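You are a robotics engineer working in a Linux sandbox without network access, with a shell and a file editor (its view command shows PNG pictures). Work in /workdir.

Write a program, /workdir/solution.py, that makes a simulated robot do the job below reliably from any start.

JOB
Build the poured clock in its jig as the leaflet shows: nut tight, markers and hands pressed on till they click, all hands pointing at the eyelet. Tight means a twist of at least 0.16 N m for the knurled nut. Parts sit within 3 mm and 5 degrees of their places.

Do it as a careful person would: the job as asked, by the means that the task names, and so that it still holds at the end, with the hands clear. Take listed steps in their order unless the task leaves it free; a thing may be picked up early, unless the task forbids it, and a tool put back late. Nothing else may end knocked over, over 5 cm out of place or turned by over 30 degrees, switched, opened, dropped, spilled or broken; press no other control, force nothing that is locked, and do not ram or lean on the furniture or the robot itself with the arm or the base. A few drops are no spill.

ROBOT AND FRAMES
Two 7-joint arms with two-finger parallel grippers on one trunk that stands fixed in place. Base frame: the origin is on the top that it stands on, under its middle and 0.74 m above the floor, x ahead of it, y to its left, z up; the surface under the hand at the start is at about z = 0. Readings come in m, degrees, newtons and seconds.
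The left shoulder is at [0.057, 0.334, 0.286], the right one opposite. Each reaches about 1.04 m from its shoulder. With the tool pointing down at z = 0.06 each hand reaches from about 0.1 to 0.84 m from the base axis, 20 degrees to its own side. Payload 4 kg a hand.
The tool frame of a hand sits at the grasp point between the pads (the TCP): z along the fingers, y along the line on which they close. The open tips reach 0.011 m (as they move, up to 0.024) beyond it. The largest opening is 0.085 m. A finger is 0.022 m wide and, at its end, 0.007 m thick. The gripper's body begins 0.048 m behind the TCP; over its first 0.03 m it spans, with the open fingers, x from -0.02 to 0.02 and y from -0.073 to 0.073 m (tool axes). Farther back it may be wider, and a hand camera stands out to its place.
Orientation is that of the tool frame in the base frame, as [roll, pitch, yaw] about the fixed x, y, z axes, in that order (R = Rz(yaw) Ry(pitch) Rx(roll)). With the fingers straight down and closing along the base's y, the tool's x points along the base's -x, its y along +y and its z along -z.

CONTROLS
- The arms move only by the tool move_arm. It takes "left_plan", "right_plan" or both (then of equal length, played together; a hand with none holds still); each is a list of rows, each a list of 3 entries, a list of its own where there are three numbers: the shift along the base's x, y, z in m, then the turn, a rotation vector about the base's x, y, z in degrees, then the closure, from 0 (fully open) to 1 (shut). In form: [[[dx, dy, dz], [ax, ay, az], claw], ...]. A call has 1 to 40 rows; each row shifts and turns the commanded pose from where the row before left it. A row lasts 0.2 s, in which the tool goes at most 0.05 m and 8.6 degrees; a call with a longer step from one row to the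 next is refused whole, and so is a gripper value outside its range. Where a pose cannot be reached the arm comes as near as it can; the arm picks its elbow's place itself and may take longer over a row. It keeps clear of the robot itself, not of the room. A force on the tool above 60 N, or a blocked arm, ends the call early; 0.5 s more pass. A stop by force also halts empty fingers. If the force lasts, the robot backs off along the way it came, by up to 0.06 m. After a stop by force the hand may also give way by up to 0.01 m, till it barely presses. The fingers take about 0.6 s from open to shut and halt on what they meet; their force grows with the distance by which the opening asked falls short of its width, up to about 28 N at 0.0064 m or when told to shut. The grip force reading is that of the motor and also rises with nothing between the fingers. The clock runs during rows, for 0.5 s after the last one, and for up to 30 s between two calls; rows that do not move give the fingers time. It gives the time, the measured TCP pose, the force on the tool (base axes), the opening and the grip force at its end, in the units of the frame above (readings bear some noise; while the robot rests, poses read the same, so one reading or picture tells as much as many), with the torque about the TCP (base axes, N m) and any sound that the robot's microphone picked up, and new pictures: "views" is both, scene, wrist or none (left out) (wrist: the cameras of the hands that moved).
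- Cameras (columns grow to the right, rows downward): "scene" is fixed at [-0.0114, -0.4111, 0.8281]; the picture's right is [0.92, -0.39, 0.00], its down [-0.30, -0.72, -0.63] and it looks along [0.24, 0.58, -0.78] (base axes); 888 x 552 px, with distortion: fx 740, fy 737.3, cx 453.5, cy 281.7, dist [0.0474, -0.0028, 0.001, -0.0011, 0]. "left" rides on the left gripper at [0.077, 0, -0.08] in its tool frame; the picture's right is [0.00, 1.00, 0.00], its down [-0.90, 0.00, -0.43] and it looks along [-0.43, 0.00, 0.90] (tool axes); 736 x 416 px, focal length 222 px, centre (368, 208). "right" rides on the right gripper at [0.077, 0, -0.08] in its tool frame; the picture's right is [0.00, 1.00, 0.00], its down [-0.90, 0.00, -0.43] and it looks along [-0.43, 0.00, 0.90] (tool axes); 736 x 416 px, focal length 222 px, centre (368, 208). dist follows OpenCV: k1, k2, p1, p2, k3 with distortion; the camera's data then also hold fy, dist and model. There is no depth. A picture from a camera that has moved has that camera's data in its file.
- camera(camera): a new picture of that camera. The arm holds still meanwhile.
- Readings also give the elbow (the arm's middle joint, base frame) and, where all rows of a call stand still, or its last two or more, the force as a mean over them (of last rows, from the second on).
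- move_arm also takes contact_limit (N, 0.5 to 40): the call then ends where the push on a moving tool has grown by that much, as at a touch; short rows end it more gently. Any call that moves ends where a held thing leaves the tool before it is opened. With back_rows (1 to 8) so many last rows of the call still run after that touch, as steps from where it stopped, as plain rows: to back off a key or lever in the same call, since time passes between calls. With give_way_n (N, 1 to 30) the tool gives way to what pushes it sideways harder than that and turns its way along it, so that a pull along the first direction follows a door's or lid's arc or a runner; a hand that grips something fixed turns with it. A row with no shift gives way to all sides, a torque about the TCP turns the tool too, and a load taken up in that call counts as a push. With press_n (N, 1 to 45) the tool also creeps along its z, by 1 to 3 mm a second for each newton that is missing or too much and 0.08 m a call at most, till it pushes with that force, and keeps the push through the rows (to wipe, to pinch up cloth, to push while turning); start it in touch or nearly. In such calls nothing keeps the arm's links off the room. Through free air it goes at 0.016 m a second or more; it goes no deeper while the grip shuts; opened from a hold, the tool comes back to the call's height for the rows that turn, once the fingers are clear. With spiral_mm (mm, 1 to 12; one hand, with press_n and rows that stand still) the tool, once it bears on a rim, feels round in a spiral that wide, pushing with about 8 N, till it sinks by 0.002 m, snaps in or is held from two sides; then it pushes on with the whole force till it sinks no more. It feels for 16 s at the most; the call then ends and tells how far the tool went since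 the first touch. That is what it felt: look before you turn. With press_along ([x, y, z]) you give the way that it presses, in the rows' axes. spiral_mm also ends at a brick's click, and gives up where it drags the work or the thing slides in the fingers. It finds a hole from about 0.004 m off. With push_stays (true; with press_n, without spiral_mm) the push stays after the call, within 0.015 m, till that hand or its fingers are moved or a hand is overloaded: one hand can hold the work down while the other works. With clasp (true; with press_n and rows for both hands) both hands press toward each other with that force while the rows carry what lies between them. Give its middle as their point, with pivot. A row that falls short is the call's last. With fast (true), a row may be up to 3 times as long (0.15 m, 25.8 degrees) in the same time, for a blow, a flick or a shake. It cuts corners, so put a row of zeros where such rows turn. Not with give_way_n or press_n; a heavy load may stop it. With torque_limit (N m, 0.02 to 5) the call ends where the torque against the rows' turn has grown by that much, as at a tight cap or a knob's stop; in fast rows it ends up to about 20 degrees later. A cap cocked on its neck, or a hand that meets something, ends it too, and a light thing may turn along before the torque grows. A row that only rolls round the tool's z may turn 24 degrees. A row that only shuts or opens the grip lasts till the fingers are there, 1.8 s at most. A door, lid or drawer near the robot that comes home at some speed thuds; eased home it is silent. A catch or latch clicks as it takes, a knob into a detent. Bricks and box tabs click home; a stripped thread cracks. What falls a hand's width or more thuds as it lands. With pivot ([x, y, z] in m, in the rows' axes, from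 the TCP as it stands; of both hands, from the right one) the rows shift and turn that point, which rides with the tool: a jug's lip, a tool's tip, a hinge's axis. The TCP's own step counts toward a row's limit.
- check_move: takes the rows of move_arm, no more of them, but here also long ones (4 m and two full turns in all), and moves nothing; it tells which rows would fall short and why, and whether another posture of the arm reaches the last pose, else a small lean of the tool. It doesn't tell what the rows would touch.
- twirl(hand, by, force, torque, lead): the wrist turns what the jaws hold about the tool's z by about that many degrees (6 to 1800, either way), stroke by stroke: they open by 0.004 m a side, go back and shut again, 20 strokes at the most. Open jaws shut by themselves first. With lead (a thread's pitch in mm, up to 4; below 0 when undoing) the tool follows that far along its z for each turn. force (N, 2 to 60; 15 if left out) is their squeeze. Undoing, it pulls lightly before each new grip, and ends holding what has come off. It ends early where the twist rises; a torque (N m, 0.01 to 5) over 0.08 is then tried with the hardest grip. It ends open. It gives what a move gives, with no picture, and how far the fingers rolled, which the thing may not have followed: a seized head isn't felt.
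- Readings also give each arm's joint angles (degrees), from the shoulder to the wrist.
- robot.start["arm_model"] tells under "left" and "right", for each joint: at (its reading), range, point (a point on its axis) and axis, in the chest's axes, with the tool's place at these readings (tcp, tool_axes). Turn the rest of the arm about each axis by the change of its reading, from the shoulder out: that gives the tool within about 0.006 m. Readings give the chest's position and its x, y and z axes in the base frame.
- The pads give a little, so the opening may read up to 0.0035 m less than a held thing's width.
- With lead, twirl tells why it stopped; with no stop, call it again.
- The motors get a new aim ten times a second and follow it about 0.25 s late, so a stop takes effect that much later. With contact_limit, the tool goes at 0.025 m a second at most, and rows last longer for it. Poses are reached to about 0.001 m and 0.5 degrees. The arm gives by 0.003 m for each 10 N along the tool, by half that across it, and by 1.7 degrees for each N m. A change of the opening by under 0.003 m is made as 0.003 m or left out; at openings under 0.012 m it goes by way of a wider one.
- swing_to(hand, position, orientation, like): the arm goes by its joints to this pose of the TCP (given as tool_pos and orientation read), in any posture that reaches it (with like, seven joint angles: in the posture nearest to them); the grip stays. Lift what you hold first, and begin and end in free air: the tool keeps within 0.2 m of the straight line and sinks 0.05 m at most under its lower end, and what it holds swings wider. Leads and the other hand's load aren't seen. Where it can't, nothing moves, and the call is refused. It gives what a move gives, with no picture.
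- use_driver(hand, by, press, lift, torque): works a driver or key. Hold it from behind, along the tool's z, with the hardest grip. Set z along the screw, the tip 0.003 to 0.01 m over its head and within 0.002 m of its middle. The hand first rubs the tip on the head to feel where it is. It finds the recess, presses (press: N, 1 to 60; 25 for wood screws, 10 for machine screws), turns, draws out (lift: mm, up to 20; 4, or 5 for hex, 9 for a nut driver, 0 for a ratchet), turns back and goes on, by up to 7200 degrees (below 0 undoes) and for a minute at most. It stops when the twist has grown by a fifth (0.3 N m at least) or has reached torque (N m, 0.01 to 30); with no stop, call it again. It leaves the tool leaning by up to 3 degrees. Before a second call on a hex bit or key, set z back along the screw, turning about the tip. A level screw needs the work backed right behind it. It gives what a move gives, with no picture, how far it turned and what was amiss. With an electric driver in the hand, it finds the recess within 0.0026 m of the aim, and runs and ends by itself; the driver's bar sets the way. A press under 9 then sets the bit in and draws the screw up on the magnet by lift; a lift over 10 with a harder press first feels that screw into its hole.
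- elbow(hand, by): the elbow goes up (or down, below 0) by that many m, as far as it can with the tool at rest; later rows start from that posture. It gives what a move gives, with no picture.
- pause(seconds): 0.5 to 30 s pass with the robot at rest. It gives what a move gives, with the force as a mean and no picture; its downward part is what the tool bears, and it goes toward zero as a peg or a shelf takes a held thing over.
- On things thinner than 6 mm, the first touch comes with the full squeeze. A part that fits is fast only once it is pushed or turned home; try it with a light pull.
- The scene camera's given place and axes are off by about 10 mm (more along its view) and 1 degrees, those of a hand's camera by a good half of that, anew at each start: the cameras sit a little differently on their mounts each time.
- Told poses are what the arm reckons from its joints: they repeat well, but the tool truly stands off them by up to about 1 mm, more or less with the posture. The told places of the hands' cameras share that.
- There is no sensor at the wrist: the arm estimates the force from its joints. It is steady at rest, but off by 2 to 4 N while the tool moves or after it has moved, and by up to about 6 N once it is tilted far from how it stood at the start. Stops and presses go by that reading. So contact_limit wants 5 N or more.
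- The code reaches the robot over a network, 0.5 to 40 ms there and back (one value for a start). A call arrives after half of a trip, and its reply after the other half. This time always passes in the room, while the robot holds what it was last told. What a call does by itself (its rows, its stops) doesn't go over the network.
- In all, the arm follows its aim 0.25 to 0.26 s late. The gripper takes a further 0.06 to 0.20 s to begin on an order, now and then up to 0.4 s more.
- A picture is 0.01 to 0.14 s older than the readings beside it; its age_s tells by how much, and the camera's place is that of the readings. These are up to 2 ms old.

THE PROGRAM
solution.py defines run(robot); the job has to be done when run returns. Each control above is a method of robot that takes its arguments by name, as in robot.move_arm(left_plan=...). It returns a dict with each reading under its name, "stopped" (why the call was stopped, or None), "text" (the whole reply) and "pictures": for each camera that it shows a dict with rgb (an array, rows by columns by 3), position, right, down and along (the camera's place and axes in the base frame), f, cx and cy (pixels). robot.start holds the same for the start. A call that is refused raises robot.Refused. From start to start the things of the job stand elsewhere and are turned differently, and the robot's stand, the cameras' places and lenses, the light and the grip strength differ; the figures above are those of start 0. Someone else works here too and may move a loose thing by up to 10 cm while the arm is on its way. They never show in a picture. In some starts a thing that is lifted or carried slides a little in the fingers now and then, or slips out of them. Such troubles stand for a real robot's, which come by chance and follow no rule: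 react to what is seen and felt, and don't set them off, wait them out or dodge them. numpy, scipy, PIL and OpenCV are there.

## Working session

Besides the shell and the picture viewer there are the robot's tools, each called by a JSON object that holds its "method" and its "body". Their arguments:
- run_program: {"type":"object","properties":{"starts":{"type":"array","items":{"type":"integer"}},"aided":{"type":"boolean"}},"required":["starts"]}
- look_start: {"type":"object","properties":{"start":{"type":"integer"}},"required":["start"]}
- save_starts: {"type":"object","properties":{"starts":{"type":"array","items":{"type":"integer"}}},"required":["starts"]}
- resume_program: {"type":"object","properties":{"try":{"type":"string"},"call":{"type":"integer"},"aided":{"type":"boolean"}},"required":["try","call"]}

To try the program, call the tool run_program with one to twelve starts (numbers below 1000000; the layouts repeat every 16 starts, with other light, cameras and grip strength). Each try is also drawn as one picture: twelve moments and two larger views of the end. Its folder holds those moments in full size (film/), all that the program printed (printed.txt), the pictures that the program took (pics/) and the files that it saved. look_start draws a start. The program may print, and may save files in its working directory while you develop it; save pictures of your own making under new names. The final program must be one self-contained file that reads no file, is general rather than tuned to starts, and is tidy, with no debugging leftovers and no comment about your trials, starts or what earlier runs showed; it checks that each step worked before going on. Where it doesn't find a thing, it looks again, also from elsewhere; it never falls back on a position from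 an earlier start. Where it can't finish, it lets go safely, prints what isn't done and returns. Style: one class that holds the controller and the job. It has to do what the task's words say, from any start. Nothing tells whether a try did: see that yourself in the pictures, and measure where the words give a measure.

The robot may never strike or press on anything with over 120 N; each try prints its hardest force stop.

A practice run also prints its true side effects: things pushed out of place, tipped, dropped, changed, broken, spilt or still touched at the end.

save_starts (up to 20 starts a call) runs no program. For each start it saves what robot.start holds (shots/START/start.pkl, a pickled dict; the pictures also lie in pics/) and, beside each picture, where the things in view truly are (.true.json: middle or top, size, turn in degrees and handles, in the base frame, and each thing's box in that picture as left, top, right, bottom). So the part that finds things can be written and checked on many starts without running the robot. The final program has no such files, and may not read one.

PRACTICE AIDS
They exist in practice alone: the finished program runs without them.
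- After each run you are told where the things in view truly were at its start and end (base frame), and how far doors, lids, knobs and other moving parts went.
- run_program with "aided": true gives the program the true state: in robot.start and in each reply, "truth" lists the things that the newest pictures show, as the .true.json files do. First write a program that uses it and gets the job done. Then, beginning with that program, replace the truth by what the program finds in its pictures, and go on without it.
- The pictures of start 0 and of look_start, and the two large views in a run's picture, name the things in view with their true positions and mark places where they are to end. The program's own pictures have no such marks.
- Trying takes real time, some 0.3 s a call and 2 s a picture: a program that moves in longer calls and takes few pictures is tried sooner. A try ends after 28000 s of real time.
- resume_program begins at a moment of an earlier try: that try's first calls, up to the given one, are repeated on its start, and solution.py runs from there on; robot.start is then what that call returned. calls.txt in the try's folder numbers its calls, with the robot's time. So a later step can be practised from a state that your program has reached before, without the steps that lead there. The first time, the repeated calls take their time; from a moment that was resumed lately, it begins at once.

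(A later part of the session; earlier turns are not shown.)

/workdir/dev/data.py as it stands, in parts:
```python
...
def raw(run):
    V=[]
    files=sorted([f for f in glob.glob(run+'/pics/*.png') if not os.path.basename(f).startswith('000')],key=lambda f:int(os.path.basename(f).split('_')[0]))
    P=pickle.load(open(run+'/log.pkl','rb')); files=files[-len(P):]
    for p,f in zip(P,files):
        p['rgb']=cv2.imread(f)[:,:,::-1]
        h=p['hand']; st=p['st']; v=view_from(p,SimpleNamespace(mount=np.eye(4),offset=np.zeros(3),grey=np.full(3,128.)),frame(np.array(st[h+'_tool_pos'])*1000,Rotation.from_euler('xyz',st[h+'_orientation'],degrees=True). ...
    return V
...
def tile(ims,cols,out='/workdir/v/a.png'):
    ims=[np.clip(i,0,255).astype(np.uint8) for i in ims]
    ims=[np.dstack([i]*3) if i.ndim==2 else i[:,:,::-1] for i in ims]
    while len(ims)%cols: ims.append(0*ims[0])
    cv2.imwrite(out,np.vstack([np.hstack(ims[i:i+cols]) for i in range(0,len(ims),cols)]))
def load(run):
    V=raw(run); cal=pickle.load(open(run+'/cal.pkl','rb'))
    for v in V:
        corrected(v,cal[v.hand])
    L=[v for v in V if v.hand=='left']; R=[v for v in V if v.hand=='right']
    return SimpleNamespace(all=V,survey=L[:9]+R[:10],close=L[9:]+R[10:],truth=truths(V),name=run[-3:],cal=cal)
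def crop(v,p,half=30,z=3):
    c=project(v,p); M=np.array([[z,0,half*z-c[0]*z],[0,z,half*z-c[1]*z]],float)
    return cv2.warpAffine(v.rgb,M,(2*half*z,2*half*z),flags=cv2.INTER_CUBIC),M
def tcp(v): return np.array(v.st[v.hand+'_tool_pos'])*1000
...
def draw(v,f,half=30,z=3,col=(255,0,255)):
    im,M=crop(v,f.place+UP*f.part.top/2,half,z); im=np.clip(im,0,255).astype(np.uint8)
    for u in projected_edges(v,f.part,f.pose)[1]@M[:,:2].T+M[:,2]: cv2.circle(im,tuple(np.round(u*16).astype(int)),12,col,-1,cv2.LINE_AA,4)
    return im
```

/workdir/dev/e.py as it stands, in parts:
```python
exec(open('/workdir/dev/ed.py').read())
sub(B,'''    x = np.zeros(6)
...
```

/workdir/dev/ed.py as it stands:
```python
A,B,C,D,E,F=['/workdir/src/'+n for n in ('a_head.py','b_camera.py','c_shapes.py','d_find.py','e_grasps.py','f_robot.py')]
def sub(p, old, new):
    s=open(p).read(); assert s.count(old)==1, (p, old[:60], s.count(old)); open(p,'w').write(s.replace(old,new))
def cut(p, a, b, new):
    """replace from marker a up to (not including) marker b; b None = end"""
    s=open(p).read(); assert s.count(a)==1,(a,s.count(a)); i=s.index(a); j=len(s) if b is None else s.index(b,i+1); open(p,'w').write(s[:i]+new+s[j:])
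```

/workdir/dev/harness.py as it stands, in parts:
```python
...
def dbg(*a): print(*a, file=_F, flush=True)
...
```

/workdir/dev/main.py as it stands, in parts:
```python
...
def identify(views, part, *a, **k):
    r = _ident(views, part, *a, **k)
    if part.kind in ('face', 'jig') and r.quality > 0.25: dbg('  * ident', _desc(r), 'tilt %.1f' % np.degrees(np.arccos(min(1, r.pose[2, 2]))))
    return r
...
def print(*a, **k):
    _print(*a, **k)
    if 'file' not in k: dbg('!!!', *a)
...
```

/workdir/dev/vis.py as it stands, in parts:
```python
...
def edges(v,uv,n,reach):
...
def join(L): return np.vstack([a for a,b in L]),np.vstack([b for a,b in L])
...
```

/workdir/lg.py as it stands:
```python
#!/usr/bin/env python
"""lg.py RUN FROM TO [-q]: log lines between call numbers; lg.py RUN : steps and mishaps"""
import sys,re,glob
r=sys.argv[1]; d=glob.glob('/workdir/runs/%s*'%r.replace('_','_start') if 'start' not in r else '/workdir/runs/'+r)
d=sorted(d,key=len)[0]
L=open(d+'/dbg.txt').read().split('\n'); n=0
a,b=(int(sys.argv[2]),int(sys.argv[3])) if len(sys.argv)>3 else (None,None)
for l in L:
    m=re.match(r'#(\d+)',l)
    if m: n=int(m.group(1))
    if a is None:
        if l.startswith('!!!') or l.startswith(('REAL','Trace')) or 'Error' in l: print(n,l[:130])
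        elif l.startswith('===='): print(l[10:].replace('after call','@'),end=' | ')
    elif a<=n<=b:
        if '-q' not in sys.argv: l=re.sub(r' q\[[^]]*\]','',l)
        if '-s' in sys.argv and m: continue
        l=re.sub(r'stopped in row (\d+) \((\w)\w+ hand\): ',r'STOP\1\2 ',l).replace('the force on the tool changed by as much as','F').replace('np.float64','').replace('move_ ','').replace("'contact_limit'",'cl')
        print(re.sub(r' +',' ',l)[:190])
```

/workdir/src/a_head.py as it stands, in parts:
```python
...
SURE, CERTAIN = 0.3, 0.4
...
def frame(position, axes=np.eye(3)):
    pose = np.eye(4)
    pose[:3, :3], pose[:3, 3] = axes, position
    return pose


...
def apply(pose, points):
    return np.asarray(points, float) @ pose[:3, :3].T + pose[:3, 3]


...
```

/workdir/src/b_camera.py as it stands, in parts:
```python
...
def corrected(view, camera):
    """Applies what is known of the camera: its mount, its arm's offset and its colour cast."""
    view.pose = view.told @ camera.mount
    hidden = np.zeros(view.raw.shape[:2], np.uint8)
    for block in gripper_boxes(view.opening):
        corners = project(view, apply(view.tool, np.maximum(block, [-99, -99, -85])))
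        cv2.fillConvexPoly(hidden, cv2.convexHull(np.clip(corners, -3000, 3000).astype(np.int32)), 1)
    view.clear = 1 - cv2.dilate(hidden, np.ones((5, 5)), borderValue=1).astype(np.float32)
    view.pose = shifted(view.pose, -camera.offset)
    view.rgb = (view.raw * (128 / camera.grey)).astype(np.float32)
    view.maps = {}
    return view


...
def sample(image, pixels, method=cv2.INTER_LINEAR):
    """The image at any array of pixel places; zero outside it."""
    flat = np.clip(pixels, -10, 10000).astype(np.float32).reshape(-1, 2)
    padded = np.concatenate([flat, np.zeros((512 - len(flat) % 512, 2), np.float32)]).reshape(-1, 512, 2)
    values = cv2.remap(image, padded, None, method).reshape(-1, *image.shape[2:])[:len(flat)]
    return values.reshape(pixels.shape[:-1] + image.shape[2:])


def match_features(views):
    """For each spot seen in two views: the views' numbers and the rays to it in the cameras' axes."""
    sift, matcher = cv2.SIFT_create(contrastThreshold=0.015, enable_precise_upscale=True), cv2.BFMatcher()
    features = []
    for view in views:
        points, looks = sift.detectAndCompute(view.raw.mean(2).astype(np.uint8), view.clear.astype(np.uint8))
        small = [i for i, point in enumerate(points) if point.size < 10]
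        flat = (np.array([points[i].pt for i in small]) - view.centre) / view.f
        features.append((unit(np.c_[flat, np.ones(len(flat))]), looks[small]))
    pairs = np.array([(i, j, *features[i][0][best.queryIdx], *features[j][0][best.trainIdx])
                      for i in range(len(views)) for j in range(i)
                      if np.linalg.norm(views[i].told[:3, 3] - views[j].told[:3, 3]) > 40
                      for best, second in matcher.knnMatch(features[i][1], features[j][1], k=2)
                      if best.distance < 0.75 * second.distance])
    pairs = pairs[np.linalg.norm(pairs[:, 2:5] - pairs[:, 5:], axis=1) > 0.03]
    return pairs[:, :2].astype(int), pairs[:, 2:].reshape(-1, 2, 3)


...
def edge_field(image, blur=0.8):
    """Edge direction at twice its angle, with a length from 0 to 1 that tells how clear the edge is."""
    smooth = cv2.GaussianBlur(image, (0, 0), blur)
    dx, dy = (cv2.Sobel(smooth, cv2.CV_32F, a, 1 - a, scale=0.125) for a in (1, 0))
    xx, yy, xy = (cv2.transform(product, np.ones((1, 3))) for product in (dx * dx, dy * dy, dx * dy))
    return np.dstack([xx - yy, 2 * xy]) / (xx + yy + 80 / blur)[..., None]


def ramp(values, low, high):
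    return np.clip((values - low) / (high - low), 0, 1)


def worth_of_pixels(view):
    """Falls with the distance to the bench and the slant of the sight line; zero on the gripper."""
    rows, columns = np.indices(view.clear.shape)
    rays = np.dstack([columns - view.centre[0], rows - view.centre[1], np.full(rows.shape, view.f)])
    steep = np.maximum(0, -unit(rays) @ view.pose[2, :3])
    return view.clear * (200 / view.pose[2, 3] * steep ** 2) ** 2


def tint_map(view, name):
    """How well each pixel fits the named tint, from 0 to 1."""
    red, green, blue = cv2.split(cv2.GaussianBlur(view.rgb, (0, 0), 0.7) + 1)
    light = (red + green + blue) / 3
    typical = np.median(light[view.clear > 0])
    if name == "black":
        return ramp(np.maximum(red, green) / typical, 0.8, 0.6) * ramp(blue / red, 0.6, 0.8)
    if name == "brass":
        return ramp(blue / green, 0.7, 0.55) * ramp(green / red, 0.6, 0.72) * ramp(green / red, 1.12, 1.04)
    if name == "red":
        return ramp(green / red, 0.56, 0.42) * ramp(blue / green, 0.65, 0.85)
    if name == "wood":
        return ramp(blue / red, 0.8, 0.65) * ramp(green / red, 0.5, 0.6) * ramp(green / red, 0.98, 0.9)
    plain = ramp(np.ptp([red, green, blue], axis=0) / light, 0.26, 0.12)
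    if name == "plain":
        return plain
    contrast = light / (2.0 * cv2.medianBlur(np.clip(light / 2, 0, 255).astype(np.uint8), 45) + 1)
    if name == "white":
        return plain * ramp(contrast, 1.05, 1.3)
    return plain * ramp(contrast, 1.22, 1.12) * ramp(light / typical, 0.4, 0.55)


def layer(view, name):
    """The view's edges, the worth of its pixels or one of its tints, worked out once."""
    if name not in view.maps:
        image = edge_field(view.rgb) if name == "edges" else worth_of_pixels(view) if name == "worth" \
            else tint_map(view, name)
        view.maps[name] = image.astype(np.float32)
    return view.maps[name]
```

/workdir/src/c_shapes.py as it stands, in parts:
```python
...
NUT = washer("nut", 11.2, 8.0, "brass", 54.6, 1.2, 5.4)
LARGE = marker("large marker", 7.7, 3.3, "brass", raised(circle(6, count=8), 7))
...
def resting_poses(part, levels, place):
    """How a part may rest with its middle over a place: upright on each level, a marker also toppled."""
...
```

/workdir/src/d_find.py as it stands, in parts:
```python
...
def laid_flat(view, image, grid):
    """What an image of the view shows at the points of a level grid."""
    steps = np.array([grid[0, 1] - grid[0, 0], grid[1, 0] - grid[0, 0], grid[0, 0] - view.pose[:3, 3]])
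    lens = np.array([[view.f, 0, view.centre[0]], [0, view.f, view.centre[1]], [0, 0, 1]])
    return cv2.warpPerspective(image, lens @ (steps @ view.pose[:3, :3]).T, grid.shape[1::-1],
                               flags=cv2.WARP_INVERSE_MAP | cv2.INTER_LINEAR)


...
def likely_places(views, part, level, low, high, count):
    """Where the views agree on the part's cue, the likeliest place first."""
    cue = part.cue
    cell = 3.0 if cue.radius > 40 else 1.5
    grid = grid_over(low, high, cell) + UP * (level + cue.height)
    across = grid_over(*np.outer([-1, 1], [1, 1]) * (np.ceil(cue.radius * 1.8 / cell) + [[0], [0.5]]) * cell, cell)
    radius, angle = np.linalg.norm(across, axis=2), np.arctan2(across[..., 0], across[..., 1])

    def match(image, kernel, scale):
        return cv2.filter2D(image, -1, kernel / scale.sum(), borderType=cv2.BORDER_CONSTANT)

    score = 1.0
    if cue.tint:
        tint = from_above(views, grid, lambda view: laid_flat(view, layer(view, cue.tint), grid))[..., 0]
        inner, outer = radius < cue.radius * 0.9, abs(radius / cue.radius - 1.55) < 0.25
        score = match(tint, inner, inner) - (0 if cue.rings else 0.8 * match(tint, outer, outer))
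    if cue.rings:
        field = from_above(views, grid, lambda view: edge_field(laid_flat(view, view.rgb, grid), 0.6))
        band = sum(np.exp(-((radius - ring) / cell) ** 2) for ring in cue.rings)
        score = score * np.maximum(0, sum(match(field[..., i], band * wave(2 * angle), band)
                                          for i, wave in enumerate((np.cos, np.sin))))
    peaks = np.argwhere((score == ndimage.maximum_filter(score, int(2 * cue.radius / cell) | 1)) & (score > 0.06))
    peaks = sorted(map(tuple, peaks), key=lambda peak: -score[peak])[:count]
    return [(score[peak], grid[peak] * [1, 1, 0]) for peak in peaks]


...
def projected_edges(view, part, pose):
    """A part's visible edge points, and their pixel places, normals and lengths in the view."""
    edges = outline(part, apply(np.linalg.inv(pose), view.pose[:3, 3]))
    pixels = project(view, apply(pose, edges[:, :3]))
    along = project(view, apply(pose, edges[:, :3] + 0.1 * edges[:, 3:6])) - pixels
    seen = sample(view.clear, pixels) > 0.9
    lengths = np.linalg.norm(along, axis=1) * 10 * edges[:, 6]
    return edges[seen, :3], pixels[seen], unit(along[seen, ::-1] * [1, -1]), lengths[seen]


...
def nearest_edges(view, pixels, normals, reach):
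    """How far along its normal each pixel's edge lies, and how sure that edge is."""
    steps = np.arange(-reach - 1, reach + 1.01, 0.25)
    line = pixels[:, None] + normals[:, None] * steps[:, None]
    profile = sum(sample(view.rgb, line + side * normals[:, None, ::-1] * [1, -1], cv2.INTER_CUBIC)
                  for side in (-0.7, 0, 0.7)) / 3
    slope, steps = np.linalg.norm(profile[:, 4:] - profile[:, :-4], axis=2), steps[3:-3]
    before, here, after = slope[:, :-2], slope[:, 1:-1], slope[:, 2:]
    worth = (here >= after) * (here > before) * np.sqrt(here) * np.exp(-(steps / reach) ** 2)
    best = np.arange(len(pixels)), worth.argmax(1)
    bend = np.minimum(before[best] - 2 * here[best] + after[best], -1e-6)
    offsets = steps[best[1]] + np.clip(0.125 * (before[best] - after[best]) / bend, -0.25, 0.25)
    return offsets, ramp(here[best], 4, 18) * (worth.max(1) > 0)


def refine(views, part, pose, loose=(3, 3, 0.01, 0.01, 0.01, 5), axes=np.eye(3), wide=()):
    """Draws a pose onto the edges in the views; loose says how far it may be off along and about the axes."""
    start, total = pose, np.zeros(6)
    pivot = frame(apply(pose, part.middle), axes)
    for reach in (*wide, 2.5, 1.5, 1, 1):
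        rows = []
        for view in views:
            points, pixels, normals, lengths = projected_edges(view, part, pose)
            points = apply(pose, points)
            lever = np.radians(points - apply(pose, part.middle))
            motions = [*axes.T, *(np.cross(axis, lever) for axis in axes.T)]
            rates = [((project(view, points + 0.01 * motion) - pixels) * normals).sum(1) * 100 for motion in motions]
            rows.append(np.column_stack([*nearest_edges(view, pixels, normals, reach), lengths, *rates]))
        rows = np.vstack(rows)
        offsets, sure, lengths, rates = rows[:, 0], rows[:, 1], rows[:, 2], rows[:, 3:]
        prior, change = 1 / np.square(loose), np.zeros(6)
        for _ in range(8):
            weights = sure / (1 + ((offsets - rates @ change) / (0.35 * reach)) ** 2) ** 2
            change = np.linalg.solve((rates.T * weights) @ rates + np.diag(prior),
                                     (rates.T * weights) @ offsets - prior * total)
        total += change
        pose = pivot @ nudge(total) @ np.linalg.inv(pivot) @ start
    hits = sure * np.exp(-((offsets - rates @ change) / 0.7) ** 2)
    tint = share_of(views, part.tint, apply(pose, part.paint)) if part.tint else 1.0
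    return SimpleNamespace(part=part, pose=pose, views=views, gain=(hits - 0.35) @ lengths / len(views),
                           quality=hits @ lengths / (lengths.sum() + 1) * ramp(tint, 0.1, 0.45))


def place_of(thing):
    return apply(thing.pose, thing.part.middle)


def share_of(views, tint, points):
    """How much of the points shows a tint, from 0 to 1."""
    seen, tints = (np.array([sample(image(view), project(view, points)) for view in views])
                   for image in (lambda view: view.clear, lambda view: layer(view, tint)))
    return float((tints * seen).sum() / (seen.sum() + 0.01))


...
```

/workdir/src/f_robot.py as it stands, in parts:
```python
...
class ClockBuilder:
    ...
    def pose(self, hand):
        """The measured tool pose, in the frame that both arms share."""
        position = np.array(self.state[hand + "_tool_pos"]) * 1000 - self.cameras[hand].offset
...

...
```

```bash
cd /workdir && ./lg.py 028_26 196 245 | cut -c1-170; echo; ./lg.py 028_22 181 215 | cut -c1-150
```

```text
#196 t329 r [ 476.6 -313.4 100.7] [-180 0 5] w30.1 F[ 0.5 -1.9 1.9] 
 * over right mount [ 476.8 -313.2 41.2] h-175 lean0 cost0.4
#197 cam r
 * confirm nut [ 476.8 -313.2 16. ] ax[0. 0. 1.] yaw-0.1 q0.75 -> None 
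#198 t330 r [ 476.6 -313.3 63.4] [-180 0 5] w30.1 F[ 0.9 -1.8 0.9] 
#199 t332 r [ 476.3 -312.9 40.6] [-180 0 5] w30.1 F[ 2.1 -0.3 -0.8] {cl: 6} 
#200 t333 r [ 476.6 -313.4 41.7] [180 0 5] w22.3 F[ 2.7 -0.9 1.2] 
#201 t335 r [ 476.3 -313.6 101.4] [180 0 5] w22.3 F[1.1 1.6 0. ] 
 * picked nut mount w22.3 force 22.4
#203 t338 r [314.8 -50.1 119.5] [-180 0 6] w22.3 F[ 1.5 -0.9 -0.3] 
 * over right [315.3 -50.4 79.2] h-174 lean0 cost0.0
#204 cam r
 * held nut d [ 0.8 0. -0. ] dyaw 0.0 q0.61 at [316.1 -49.9 98.9] 
 * lineup shift [-1.3 -0.3] meas-aim [-0.3 0.2 -0.1]
#205 t340 r [313.8 -50.8 110.3] [-180 0 6] w22.3 F[ 1.8 -1. 0.9] 
#206 t343 r [314.3 -50.7 86.1] [180 0 6] w22.3 F[ 2.1 -0.4 2.2] {cl: 6.0} ['STOP13r F was asked; the commanded pose now ']
 * short 6.9 () False
#207 t344 r [314.3 -50.7 85.9] [180 0 6] w32.0 F[ 1.7 -1.3 1.1] 
#208 t346 r [314. -50.9 146.3] [-180 0 6] w32.0 F[ 1.8 1.1 -0.4] 
#209 cam r
 * seated nut [314.8 -51. 60. ] ax[-0. 0. 1.] yaw0.8 q0.78 
==== step 7 tightening the nut after call 209 t=346
#211 t351 r [314.7 -50.5 126.2] [180 0 123] w32.0 F[ 1.3 -1. 0.1] 
 * over right [315.8 -50.3 80.6] h-57 lean0 cost0.4
#212 t353 r [316. -51. 80.1] [180 0 122] w32.0 F[-0.4 -1.8 -0.4] {cl: 8} 
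#213 t354 r [316. -50.9 80.6] [-180 0 122] w22.9 F[ 1.3 -1. 0.6] 
#214 t355 r [316. -50.9 80.5] [-180 0 122] w22.9 F[ 1. -1.2 2.3] 
#215 t357 r [315.8 -51.3 80.5] [-180 0 99] w22.9 F[0.5 0.1 1.7] {'torque_limit': 0.2} ['STOP3r the torque grew by the amount asked; the commanded pose is now the measured
#216 t358 r [315.8 -51.3 80.5] [-180 0 99] w31.7 F[ 0.8 -0.2 1.2] 
#217 t359 r [316.2 -50.4 80.5] [-180 0 99] w31.7 F[ 2.1 -1.4 -0.2] 
#218 t360 r [316.1 -50.4 80.4] [180 0 129] w31.7 F[ 1.3 0.2 -0.5] 
#219 t361 r [315.8 -50.4 80.2] [180 0 129] w22.9 F[ 1.1 0. -0.3] 
#220 t362 r [315.8 -50.4 80.2] [180 0 129] w22.9 F[ 1.1 0. -0.5] 
#221 t363 r [315.7 -50.3 80.1] [-180 0 121] w22.9 F[ 0.1 -1.5 -1.3] {'torque_limit': 0.2} ['STOP3r the torque grew by the amount asked; the commanded pose is now the meas
#222 t364 r [316. -50.5 80.1] [-180 0 121] w31.7 F[ 1.2 -1.8 -1.8] 
#223 t365 r [315.9 -50.4 80.1] [-180 0 121] w31.7 F[ 1.1 -1.8 -1.8] 
#224 t366 r [315.9 -50.4 80.1] [-180 0 121] w31.7 F[ 1.2 -1.8 -1.8] 
#225 t367 r [315.8 -49.9 96.7] [180 0 121] w31.7 F[ 1.1 -0.2 -0.6] 
#226 t368 r [315.7 -49.7 96.3] [180 0 121] w14.8 F[ 1. -0.2 -0.6] 
#227 t370 r [315.8 -49.9 92.6] [180 0 121] w14.8 F[ 0.4 -0.4 0.9] {cl: 6.0} ['STOP4r F was asked; the commanded pose now l']
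 * short 5.8 () False
#228 t371 r [315.8 -50. 152.9] [180 0 121] w14.8 F[ 1.3 -0.8 -0.4] 
!!! Trying again: the nut binds before it is down.
#229 t373 r [314.9 -49.9 202.8] [180 0 121] w14.8 F[ 1.2 -0.6 -1.1] 
#231 t374 r [316.5 -50.3 125.2] [-180 0 122] w31.7 F[ 2.6 -1.1 -0.8] 
 * over right [315.8 -50.3 80.6] h-57 lean0 cost0.0
#232 t377 r [316.3 -50.7 80.5] [-180 0 122] w31.7 F[1.4 0.3 0.5] {cl: 8} 
#233 t378 r [316.2 -50.8 80.3] [-180 0 122] w22.3 F[1.2 0.3 0.8] 
#234 t379 r [316.2 -50.8 80.3] [-180 0 122] w22.3 F[ 0.9 -0.1 3. ] 
#235 t383 r [315.1 -50.3 80.1] [-180 0 -28] w22.3 F[-0.8 1.1 0.2] {'torque_limit': 0.2} 
#236 t384 r [315.9 -50.6 78.9] [-180 0 -28] w31.7 F[ 1.6 -0.1 -0.8] 
#237 t385 r [316. -50.1 80.6] [-180 0 -28] w31.7 F[ 1.2 -1.7 0.5] 
#238 t387 r [316.3 -50.2 80.1] [180 0 123] w31.7 F[ 1.2 -0.1 0.2] 
#239 t389 r [315.8 -50.2 80.7] [-180 0 123] w22.3 F[-0.3 -0.1 0.2] 
#240 t390 r [315.7 -50.2 80.6] [180 0 123] w22.3 F[ 0.4 -0.2 3. ] 
#241 t394 r [315.6 -49.9 80.1] [-180 0 -28] w22.3 F[-0.6 -0.6 4.1] {'torque_limit': 0.2} 
#242 t395 r [316.8 -50.3 78.8] [-180 0 -28] w31.7 F[ 0.1 -1.6 1.4] 
#243 t396 r [316.5 -50.7 80.6] [-180 0 -28] w31.7 F[0.8 0.7 0.3] 
#244 t398 r [316.7 -50.6 80.3] [-180 0 122] w31.7 F[ 1.2 0.1 -0.3] 
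#245 t400 r [316.4 -50.7 80.3] [-180 0 122] w22.3 F[1.5 0.3 0.1] 

#181 cam r
 * seated steel washer [ 315.2 -200.8 53. ] ax[-0. 0. 1.] yaw29.9 q0.78 TRUE [ 315. -200. 54.] tilt0 yaw-29.0
==== step 6 nut after call 181 t=254
#183 t258 r [ 445.4 -433.9 100.9] [ 180 0 -147] w32.1 F[-1.1 0. 0.1] 
 * over right mount [ 445.8 -434. 41.2] h33 lean0 cost0.4
#184 cam r
 * confirm nut [ 445.8 -434. 16. ] ax[-0. -0. 1.] yaw0.1 q0.65 -> (array([-0.5, -0.7, -0. ]), (0.64)) 
#185 t260 r [ 444.7 -434.4 62.7] [ 180 0 -147] w32.1 F[-1.4 0.8 1.8] 
#186 t262 r [ 445.1 -433.8 40.4] [ 180 0 -147] w32.1 F[-2.7 2.9 -0.2] {cl: 6} 
#187 t263 r [ 445.1 -433.8 40.9] [-180 0 -147] w22.5 F[-0.5 0.4 0.7] 
#188 t265 r [ 445.1 -433.9 100.9] [ 180 0 -147] w22.5 F[-0.7 0.8 0.2] 
 * picked nut mount w22.5 force 41.6
#190 t268 r [ 316.2 -200.2 119.1] [ 180 0 -117] w22.5 F[-0.7 -1.2 1.3] 
 * over right [ 316. -200.2 79.2] h63 lean0 cost0.4
#191 cam r
 * held nut d [ 0.4 0. -0. ] dyaw 0.0 q0.51 at [ 315.6 -200.9 98.7] 
 * lineup shift [-0.5 0.4] meas-aim [-0.1 -0. -0.2]
#192 t269 r [ 316.5 -199.9 109.8] [ 180 0 -117] w22.5 F[-0.4 -0.3 0.2] 
#193 t273 r [ 315.8 -200.1 85. ] [ 180 0 -117] w22.5 F[-0.6 0.9 -1.8] {cl: 6.0} ['STOP13r F was asked; the commanded pose now ']
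 * short 6.0 () False
#194 t274 r [ 316.4 -199. 85.2] [ 180 0 -117] w31.5 F[-0.3 1.6 0.3] 
#195 t275 r [ 315.9 -199.5 145.2] [ 180 0 -117] w31.5 F[-1. 0.8 2. ] 
#196 cam r
 * seated nut [ 315.5 -200.4 60. ] ax[-0. 0. 1.] yaw29.9 q0.70 
==== step 7 tightening the nut after call 196 t=275
#198 t283 r [ 316.1 -199.5 125. ] [180 0 102] w31.5 F[-0.8 1.4 0.8] 
 * over right [ 315.7 -200.5 80.6] h-78 lean0 cost0.7
#199 t285 r [ 316.3 -200.6 79.9] [180 0 102] w31.5 F[-0.5 1.2 -0.3] {cl: 8} 
#200 t286 r [ 315.9 -200. 80.1] [180 0 102] w23.1 F[-3.1 0.4 1.1] 
#201 t287 r [ 315.9 -200. 80. ] [180 0 102] w23.1 F[-3.2 0.2 3.9] 
#202 t291 r [ 315.5 -199.9 79.7] [-180 0 -48] w23.1 F[-3. 1.2 4.2] {'torque_limit': 0.2} 
#203 t293 r [ 315.5 -200. 79.6] [-180 0 -48] w31.5 F[-0.7 0. 0.8] 
#204 t294 r [ 315.4 -200. 79.7] [-180 0 -48] w31.5 F[-0.7 0. 0.7] 
#205 t296 r [ 316.3 -199.6 80.2] [180 0 102] w31.5 F[-2.6 0.8 -0.9] 
#206 t297 r [ 315.9 -199.7 79.9] [180 0 102] w23.1 F[-2.6 1.5 -1.8] 
#207 t298 r [ 316. -199.8 79.9] [180 0 102] w23.1 F[-3. 0.9 0.3] 
#208 t300 r [ 315.9 -199.7 79.6] [180 0 68] w23.1 F[-0.8 1.1 -0.4] {'torque_limit': 0.2} ['STOP5r the torque grew by the amount asked; the commanded p
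#209 t301 r [ 315.9 -199.7 79.6] [180 0 68] w31.5 F[-0.2 1.1 -0.5] 
#210 t302 r [ 315.5 -200.3 80.5] [180 0 68] w31.5 F[ 1. 0.1 -0.2] 
#211 t304 r [ 316. -200.5 79.8] [180 0 98] w31.5 F[-2.3 0.6 1. ] 
#212 t305 r [ 315.9 -200.5 79.8] [180 0 97] w23.1 F[-2.1 1. 1.1] 
#213 t306 r [ 315.8 -200.5 79.8] [180 0 97] w23.1 F[-2.1 0.9 1. ] 
#214 t309 r [ 315.8 -200. 79.4] [180 0 -52] w23.1 F[-2.7 1.1 -0.1] {'torque_limit': 0.2} 
#215 t311 r [ 315.8 -200. 79.4] [180 0 -52] w31.5 F[-2.6 0.8 0.1] 
```

```bash
cd /workdir && python - <<'E'
import glob,re
for d in sorted(glob.glob('runs/02[4-8]*')):
    try: L=open(d+'/dbg.txt').read().split('\n')
    except: continue
    out=[];prev=None
    for l in L:
        m=re.match(r'#(\d+) t\d+ move_ (\w) \[\s*([-\d.]+)\s+([-\d.]+)\s+([-\d.]+)\s*\] \[\s*(-?\d+)\s+(-?\d+)\s+(-?\d+)\] w([\d.]+)',l)
        if not m: continue
        yaw=int(m.group(8))
        if 'torque_limit' in l: out.append('%d%s/%s'%((prev-yaw)%360,'S' if 'stopped' in l else '',m.group(9)))
        prev=yaw
    if out: print(d[5:],' '.join(out))
E
./lg.py 028_26 179 197 -s
```

```text
024_start0 141/22.6 135/22.6 168/22.6 139/22.6 167/22.6 104S/22.6 181/22.6 125S/22.6 182/22.6 141/22.6 162/22.6 139/22.6 160/22.6 154/22.6 95S/22.6 36S/23.3 4S/23.3 23S/22.9 6S/23.3 56S/22.9 7S/23.3
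025_start0 94/22.6 150/22.6 151/22.6 100S/22.6 140/22.6 150/22.6 150/22.6 151/22.6 150/22.6 150/22.6 150/22.6 150/22.6 150/22.6 150/22.6 27S/22.6 153/22.6 5S/22.6 6S/22.6
025_start1 45/23.3 141/22.8 150/22.8 150/22.8 150/22.8 150/22.8 150/22.8 151/22.3 151/22.3 150/22.3 150/22.3 150/22.3 149/22.3 150/22.3 151/22.3 39S/22.3 15S/22.8
028_start22 150/23.1 34S/23.1 149/23.1 150/22.8 150/22.8 151/22.8 150/22.8 149/22.8 150/22.8 151/22.8 151/22.8 151/22.8 151/22.8 151/22.8 150/22.5 47S/22.5 7S/22.5
028_start24 150/22.7 150/22.7 150/22.7 151/22.7 150/22.7 150/22.7 151/22.7 91S/22.5 151/22.5 43S/22.5 150/22.5 151/22.5 150/22.5 71S/22.5 150/22.7 150/22.5 16S/22.5 6S/22.5
028_start26 23S/22.9 8S/22.9 150/22.3 151/22.3 150/22.3 151/22.3 150/22.3 150/22.3 149/22.3 150/22.3 151/22.3 150/22.3 150/22.3 150/22.3 150/22.3 150/22.3 46S/22.9 5S/23.2
028_start27 149/23.1 150/23.1 150/23.1 49S/23.1 150/23.1 150/23.1 150/23.1 151/23.1 150/23.1 150/23.1 150/23.1 150/23.1 150/23.1 150/23.1 150/23.1 26S/23.1 5S/22.8
 * seated steel washer [316. -50.4 53. ] ax[-0. -0. 1.] yaw0.8 q0.82 TRUE [315. -50. 54.] tilt0 yaw-84.0
==== step 6 nut after call 179 t=303
 * over right mount [ 476.4 -312.9 41.2] h-175 lean0 cost0.0
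 * confirm nut [ 476.4 -312.9 16. ] ax[-0. -0. 1.] yaw0.0 q0.66 -> None 
 * over right [ 476.4 -312.9 140. ] h-58 lean0 cost0.5
 * over right [ 476.4 -312.9 140. ] h-138 lean0 cost0.1
 * over right [ 476.4 -312.9 140. ] h-218 lean0 cost0.1
 * over right [ 476.4 -312.9 140. ] h62 lean0 cost0.5
 * seek nut [ 476.8 -313.2 16. ] ax[0. 0. 1.] yaw-0.1 q0.75 
 * over right mount [ 476.8 -313.2 41.2] h-175 lean0 cost0.4
 * confirm nut [ 476.8 -313.2 16. ] ax[0. 0. 1.] yaw-0.1 q0.75 -> None 
```

```bash
cd /workdir && cat > /tmp/t.py <<'E'
exec(open('/workdir/dev/data.py').read())
D=load('/workdir/runs/028_start26')
byn={v.n:v for v in D.all}
ims=[]
for n,part,pos in ((197,NUT,(476.8,-313.2,16)),(431,LARGE,(420,140,0)),(469,LARGE,(420,140,0))):
    v=min(D.all,key=lambda v:abs(v.n-n)); print(v.n)
    for span in (3.75,7.5):
        s=identify([v],part,[frame(pos)],span); print(part.name,span,place_of(s),round(s.quality,2),round(s.gain,1), share_of([v],part.tint,apply(s.pose,part.paint)))
    if part.kind=='marker':
        r=identify([v],part,resting_poses(part,part.rests,place_of(s))); print('rival',place_of(r),r.pose[:3,2],r.quality,r.gain)
    s.place=s.pose[:3,3]; ims.append(draw(v,s,40,4)); ims.append(crop(v,s.place,40,4)[0])
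tile(ims,2)
E
python /tmp/t.py
```

```text
197
nut 3.75 [ 476.76 -313.34   16.  ] 0.0 72.4 0.0
nut 7.5 [ 476.76 -313.34   16.  ] 0.0 72.4 0.0
431
large marker 3.75 [420.04 140.3   10.  ] 0.57 28.1 0.41519179940223694
large marker 7.5 [420.04 140.3   10.  ] 0.57 28.1 0.41519179940223694
rival [423.38 142.06  19.  ] [-0.  0.  1.] 0.5824029930916005 41.01786247007735
469
large marker 3.75 [420.26 140.25  10.  ] 0.53 32.6 0.3745318353176117
large marker 7.5 [420.26 140.25  10.  ] 0.53 32.6 0.3745318353176117
rival [422.79 142.92  19.  ] [-0. -0.  1.] 0.5526856824946133 37.000490216602905
```

View /workdir/v/a.png

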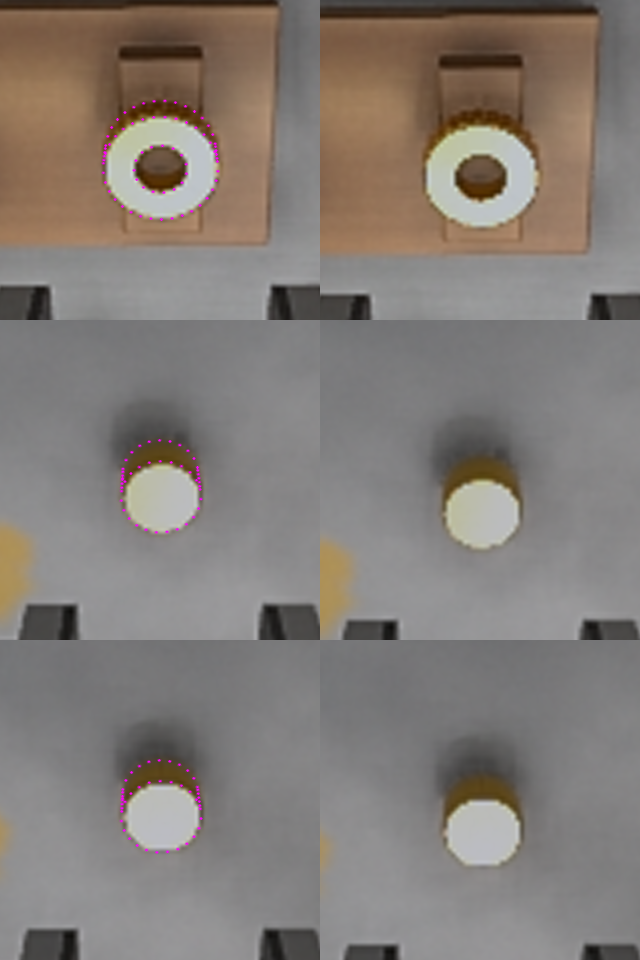

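```bash
cd /workdir && ./lg.py 028_24 367 400 -q | cut -c1-260 | head -40; echo; ./lg.py 028_27 353 378 -q | cut -c1-260; grep -h " check " runs/02[4-8]*/dbg.txt | sed 's/#[0-9]* //; s/[0-9.]\+/N/g' | cut -c1-130 | sort | uniq -c | sort -rn | head
```

```text
#367 t575 l [242.2 -1.2 139.5] [180 0 -29] w24.5 F[-0.9 0.1 -1.1] q[ 54 23 -10 114 6 44 -38] 
==== step 11 marker 9 after call 367 t=575
#368 check left hand would fall short: row 10 (row 10: the arm would meet the other arm; short by 0.034 m and 1.0 degrees; no clear posture reaches the last pose from here; it does with the 
#369 check left hand would fall short: row 18, 19, 20, 21, 22, 23, 24, 25 (row 18: joint 7 at its end (1 is at the shoulder); short by 0.01 m and 10.0 degrees; no clear posture reaches the l
#370 check left hand would fall short: row 9, 10 (row 9: the arm would meet the other arm; short by 0.008 m and 1.0 degrees; no clear posture reaches the last pose from here; it does with th
#371 check left hand would fall short: row 18, 19, 20, 21, 22, 23 (row 18: joint 7 at its end (1 is at the shoulder); short by 0.015 m and 15.0 degrees; no clear posture reaches the last pos
#372 check left hand would fall short: row 9, 10 (row 9: the arm would meet the other arm; short by 0.009 m and 1.0 degrees; no clear posture reaches the last pose from here; it does with th
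#373 check left hand would fall short: row 18, 19, 20, 21, 22, 23, 24 (row 18: joint 7 at its end (1 is at the shoulder); short by 0.013 m and 13.0 degrees; no clear posture reaches the last
#374 check left hand would fall short: row 9, 10, 11, 12, 14, 15 (row 9: the arm would meet the robot's body; short by 0.015 m and 1.0 degrees; no clear posture reaches the last pose from he
#375 check left hand would fall short: row 12, 13, 14, 15, 16, 17, 18, 19, 20, 21, 22, 23, 24, 25 (row 12: the arm would meet the robot's body; short by 0.014 m and 14.0 degrees; no clear po
#376 check left hand would fall short: row 9, 10 (row 9: the arm would meet the other arm; short by 0.008 m and 2.0 degrees; no clear posture reaches the last pose from here; it does with th
#377 check left hand would fall short: row 17, 18, 19, 20, 21 (row 17: joint 7 at its end (1 is at the shoulder); short by 0.004 m and 3.0 degrees; no clear posture reaches the last pose fro
#378 check left hand would fall short: row 11, 12, 13, 14 (row 11: the arm would meet the other arm; short by 0.015 m and 5.0 degrees; no clear posture reaches the last pose from here; it do
#379 check left hand would fall short: row 21, 22, 23, 24, 25, 26, 27, 28, 29, 30, 31, 32 (row 21: the arm would meet the robot's body; short by 0.009 m and 7.0 degrees; no clear posture rea
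#380 check left hand would fall short: row 19, 20, 21, 22, 23, 24, 25 (row 19: the arm would meet the other arm; short by 0.012 m and 7.0 degrees; no clear posture reaches the last pose from
#381 check left hand would fall short: row 18, 19, 20, 21, 22, 23, 25, 26 (row 18: the arm would meet the robot's body; short by 0.004 m and 2.0 degrees; no clear posture reaches the last po
#382 check left hand would fall short: row 10, 15 (row 10: the arm would meet the other arm; short by 0.027 m and 0.0 degrees; no clear posture reaches the last pose from here; it does with 
#383 check left hand would fall short: row 11, 12, 13, 14, 15, 16, 17, 18, 19, 20, 21, 22, 23, 24, 25 (row 11: the arm would meet the robot's body; short by 0.008 m and 8.0 degrees; no clear
#384 check left hand would fall short: row 9, 10 (row 9: the arm would meet the other arm; short by 0.004 m and 1.0 degrees; no clear posture reaches the last pose from here; it does with th
#385 check left hand would fall short: row 18, 19, 20, 21, 22 (row 18: joint 7 at its end (1 is at the shoulder); short by 0.018 m and 16.0 degrees; no clear posture reaches the last pose fr
#386 check left hand would fall short: row 9, 10 (row 9: the arm would meet the other arm; short by 0.007 m and 0.0 degrees; no clear posture reaches the last pose from here; it does with th
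#387 check left hand would fall short: row 18, 19, 20, 21, 22, 23, 24, 25 (row 18: joint 7 at its end (1 is at the shoulder); short by 0.01 m and 10.0 degrees; no clear posture reaches the l
#388 t581 l [241.7 -1.8 219.2] [180 0 -29] w24.5 F[ 0.3 -1. -0.8] q[ 52 16 -11 106 4 58 -36] 
#389 swing_to REFUSED it found no way there; nothing moved
#390 swing_to REFUSED it found no way there; nothing moved
#391 swing_to REFUSED it found no way there; nothing moved
#392 t582 l [241.9 -1.4 218.8] [-180 0 -29] w24.5 F[ 0.4 -0.7 -0.6] q[ 52 16 -11 106 4 58 -36] 
#393 swing_to REFUSED it found no way there; nothing moved
#394 swing_to REFUSED it found no way there; nothing moved
#395 swing_to REFUSED it found no way there; nothing moved
#396 t584 l [241.9 -1.4 218.9] [-180 0 -29] w24.5 F[ 0.4 -0.7 -0.6] q[ 52 16 -11 106 4 58 -36] 
#397 swing_to REFUSED it found no way there; nothing moved
#398 swing_to REFUSED it found no way there; nothing moved
#399 swing_to REFUSED it found no way there; nothing moved
!!! Trying again: a place is out of reach.
#400 t585 l [241.9 -1.4 218.9] [-180 0 -29] w32.5 F[ 0.4 -0.7 -0.6] q[ 52 16 -11 106 4 58 -36] 

#353 t538 l [243.1 -52.2 139.6] [180 0 1] w25.2 F[ 1.7 -0.8 1.3] q[ 67 27 4 105 -3 48 -63] 
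==== step 11 marker 9 after call 353 t=538
#354 check left hand would fall short: row 7 (row 7: the arm would meet the other arm; short by 0.015 m and 2.0 degrees; no clear posture reaches the last pose from here; it does with the to
#355 check left hand would fall short: row 20, 21, 22, 23, 24 (row 20: joint 7 at its end (1 is at the shoulder); short by 0.004 m and 5.0 degrees; no clear posture reaches the last pose fro
#356 check left hand would fall short: row 7 (row 7: the arm would meet the other arm; short by 0.01 m and 1.0 degrees; no clear posture reaches the last pose from here; it does with the too
#357 check left hand would fall short: row 20, 21, 22, 23, 24, 25 (row 20: joint 7 at its end (1 is at the shoulder); short by 0.002 m and 3.0 degrees; no clear posture reaches the last pose
#358 check left hand would fall short: row 7 (row 7: the arm would meet the other arm; short by 0.006 m and 0.0 degrees; no clear posture reaches the last pose from here; it does with the to
#359 check left hand would fall short: row 20, 21, 22, 23, 24, 25 (row 20: joint 7 at its end (1 is at the shoulder); short by 0.002 m and 3.0 degrees; no clear posture reaches the last pose
#360 check left hand would fall short: row 7 (row 7: the arm would meet the other arm; short by 0.011 m and 1.0 degrees; no clear posture reaches the last pose from here; it does with the to
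#361 check left hand would fall short: row 20, 21, 22, 23, 24 (row 20: joint 7 at its end (1 is at the shoulder); short by 0.004 m and 6.0 degrees; no clear posture reaches the last pose fro
#362 check left hand would fall short: row 8 (row 8: the arm would meet the other arm; short by 0.015 m and 4.0 degrees; no clear posture reaches the last pose from here; it does with the to
#363 check left hand would fall short: row 19, 20, 21, 22 (row 19: the arm would meet the other arm; short by 0.009 m and 12.0 degrees; no clear posture reaches the last pose from here; it d
#365 t543 l [ 133.5 -256.8 91.1] [180 0 0] w22.4 F[ 1.4 0.8 -1. ] q[ 84 49 3 71 -3 60 -81] 
 * over left mount [ 133.2 -256.9 31.7] h-180 lean0 cost0.8
#366 cam l
 * confirm large marker [ 127.2 -256.9 10. ] ax[-0. 0. 1.] yaw0.0 q0.55 -> (array([ 0.9, -0.5, -0. ]), (0.56)) TRUE [ 127. -256. 8.] tilt0 yaw-7.0
#367 t546 l [ 135. -256.9 53.1] [180 0 0] w22.4 F[ 1.1 -0.1 1.6] q[ 97 54 29 73 -28 59 -64] 
#368 t547 l [ 134.8 -256.9 52.2] [180 0 0] w22.4 F[ 1.2 -0.1 2.2] q[ 97 55 29 73 -28 59 -64] {cl: 6} 
#369 t549 l [ 134.8 -256.9 52.2] [180 0 0] w0.0 F[ 1.2 -0.1 2. ] q[ 97 55 29 73 -28 59 -64] 
#370 t550 l [ 134.8 -256.9 52.1] [180 0 0] w22.8 F[ 1.1 -0.2 2. ] q[ 97 55 29 73 -28 59 -64] 
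!!! Trying again: the fingers missed the large marker.
#371 t551 l [ 134.9 -257.2 102.9] [180 0 0] w22.8 F[ 0.1 -0.4 -0.2] q[ 97 51 30 71 -25 64 -66] 
#372 check left hand would fall short: row 2, 3, 4, 5, 6, 7, 8, 9 (row 2: the arm would meet the other arm; short by 0.0 m and 4.0 degrees; no clear posture reaches the last pose from here; 
#373 check left hand would fall short: row 1, 2, 3, 4, 5, 6, 7, 8, 9, 10, 11, 12, 13, 14, 15, 16, 17, 18, 19, 20, 21, 22 (row 1: the arm would meet the robot's body; short by 0.014 m and 3.0
#374 check left hand would fall short: row 3, 4, 5, 6, 7, 8, 9, 10, 11, 12, 13, 14, 15, 17, 18 (row 3: the arm would meet the robot's body; short by 0.0 m and 7.0 degrees; no clear posture r
#375 check left hand would fall short: row 2, 3, 4, 5, 6, 7, 8, 9, 10, 11, 12, 13, 14, 15, 16, 17, 18, 19, 20, 21, 22, 23, 24, 25, 26, 27, 28, 29, 30, 31, 32, 33, 34, 35 (row 2: the arm woul
#376 check left hand would fall short: row 2, 3, 4, 5 (row 2: the arm would meet the other arm; short by 0.001 m and 4.0 degrees; no clear posture reaches the last pose from here; it does wi
#377 check left hand would fall short: row 1, 2, 3, 4, 5, 6, 7, 8, 9, 10, 11, 12, 13, 14, 15, 16, 17, 18, 19, 20, 21, 22, 23, 24 (row 1: the arm would meet the robot's body; short by 0.014 m
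#378 check left hand would fall short: row 2, 3, 4, 5, 6, 7 (row 2: the arm would meet the other arm; short by 0.001 m and 4.0 degrees; no clear posture reaches the last pose from here; it d
     48 check left hand would fall short: row N, N (row N: the arm would meet the other arm; short by N m and N degrees; no clear posture 
     24 check left hand would fall short: row N, N, N, N (row N: the arm would meet the other arm; short by N m and N degrees; no clear po
     17 check left hand would fall short: row N, N, N, N, N, N, N, N (row N: the arm would meet the other arm; short by N m and N degrees;
     17 check left hand would fall short: row N, N, N, N, N, N (row N: the arm would meet the other arm; short by N m and N degrees; no cl
     17 check left hand would fall short: row N, N, N (row N: the arm would meet the other arm; short by N m and N degrees; no clear postu
     16 check left hand would fall short: row N, N, N, N, N, N, N, N, N, N, N, N, N, N, N, N, N, N, N, N, N, N, N, N, N, N, N, N, N, N, N,
     16 check left hand would fall short: row N, N, N, N, N, N, N, N, N, N (row N: the arm would meet the other arm; short by N m and N de
     15 check left hand would fall short: row N, N, N, N, N, N, N, N, N, N, N, N, N, N, N, N, N, N, N, N, N (row N: the arm would meet the
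     15 check left hand would fall short: row N, N, N, N, N, N, N, N, N, N, N, N (row N: the arm would meet the other arm; short by N m an
     14 check left hand would fall short: row N, N, N, N, N, N, N, N, N, N, N, N, N, N, N, N, N, N, N, N, N, N, N, N (row N: the arm would
```

```bash
cd /workdir && cp -r src src_v3 && cat dev/t_inv.py && python - <<'E'
exec(open('/workdir/dev/ed.py').read())
sub(B,'''    view.clear = 1 - cv2.dilate(hidden, np.ones((5, 5)), borderValue=1).astype(np.float32)
''','''    view.clear = 1 - cv2.dilate(hidden, np.ones((5, 5)), borderValue=1)
''')
sub(B,'''    view.rgb = (view.raw * (128 / camera.grey)).astype(np.float32)
    view.maps = {}
    return view
''','''    view.balance = np.diag(128 / camera.grey)
    view.maps = {}
    return view


def colours(view):
    return cv2.transform(view.raw.astype(np.float32), view.balance)
''')
sub(B,"view.clear.astype(np.uint8))","view.clear)")
sub(B,"cv2.GaussianBlur(view.rgb, (0, 0), 0.7)","cv2.GaussianBlur(colours(view), (0, 0), 0.7)")
cut(B,"def layer(view, name):",None,'''def layer(view, name):
    """The view's edges, the worth of its pixels or one of its tints, worked out once and kept in bytes."""
    if name not in view.maps:
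        image = edge_field(colours(view)) if name == "edges" else worth_of_pixels(view) if name == "worth" \\
            else tint_map(view, name)
        step = float(abs(image).max()) / 127 + 1e-9
        view.maps[name] = np.round(image / step).astype(np.int8), step
    image, step = view.maps[name]
    return np.multiply(image, step, dtype=np.float32)
''')
sub(D,"laid_flat(view, view.rgb, grid)","laid_flat(view, colours(view), grid)")
sub(D,'''    profile = sum(sample(view.rgb, line + side * normals[:, None, ::-1] * [1, -1], cv2.INTER_CUBIC)
                  for side in (-0.7, 0, 0.7)) / 3
''','''    lines = np.array([line + side * normals[:, None, ::-1] * [1, -1] for side in (-0.7, 0, 0.7)])
    profile = sample(colours(view), lines, cv2.INTER_CUBIC).mean(0)
''')
sub(D,"sample(view.clear, pixels) > 0.9","sample(view.clear, pixels) > 0")
sub(D,'''    return SimpleNamespace(part=part, pose=pose, views=views, gain=(hits - 0.35) @ lengths / len(views),
                           quality=hits @ lengths / (lengths.sum() + 1) * ramp(tint, 0.1, 0.45))
''','''    fit = hits @ lengths / (lengths.sum() + 1)
    return SimpleNamespace(part=part, pose=pose, views=views, gain=(hits - 0.35) @ lengths / len(views), fit=fit,
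                           quality=fit * ramp(tint, 0.1, 0.45))


def as_expected(seen):
    """Whether a part shows where it should be; glare may wash out its tint, but not its edges."""
    return seen.quality > SURE or seen.fit > 0.55
''')
E
sed -i 's/cv2.warpAffine(v.rgb,/cv2.warpAffine(colours(v),/' dev/data.py; grep -n "rgb" src/*.py dev/t_inv.py dev/main.py
```

```text
exec(open('/workdir/dev/data.py').read())
import re
for run in sys.argv[1:]:
    D=load(run); t=time.time()
    m=re.search(r'step 1 .* after call (\d+)',open(run+'/dbg.txt').read())
    S=[v for v in D.all if v.n<=int(m.group(1))] if m else D.survey
    T=truths(S)
    jig=search(S,JIG,[0],(0,-550),(560,450),[],1)[0]
    known=[SimpleNamespace(part=JIG_BULK,pose=jig.pose)]
    out=[]
    for part,n in [(p,1) for p in (FACE,MOVEMENT,NUT,RUBBER,STEEL,HOUR_HAND,MINUTE_HAND,SECOND_HAND)]+[(LARGE,4),(SMALL,8)]:
        F=search(S,part,part.rests,(-60,-620),(jig.pose[0,3]+220,560),known,n+2*(n>1)); 
        s=''
        for f in F:
            s+=' %.0f'%(100*f.quality) if 1 else ' %.0f/g%.0f/%.0f'%(100*f.quality,f.gain,100*share_of(f.views,'table' if place_of(f)[2]<12 else 'wood',raised(circle(15,place_of(f)[:2]),0 if place_of(f)[2]<12 else 14)))
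            if part.kind=='marker':
                u=min([u for u in T if 'marker' in u['name']],key=lambda u:apart(place_of(f),u['c']))
                if apart(place_of(f),u['c'])>6: s+='X(%d,%d)'%tuple(place_of(f)[:2])
                elif abs(np.degrees(np.arccos(f.pose[2,2]*.99999))-u['tilt'])>20 or abs(apply(f.pose,7.5*UP)[2]-u['c'][2])>3 or part.name[:5]!=u['name'][:5]: s+='WRONG(%s%s)'%(u['tilt'],u['c'])
        out.append(s); known+=F[:n]
    print(D.name,'|'.join(out),'%.0fs'%(time.time()-t),flush=True)
src/b_camera.py:21:    view = SimpleNamespace(raw=np.ascontiguousarray(picture["rgb"]), told=told, tool=tool, opening=opening,
```

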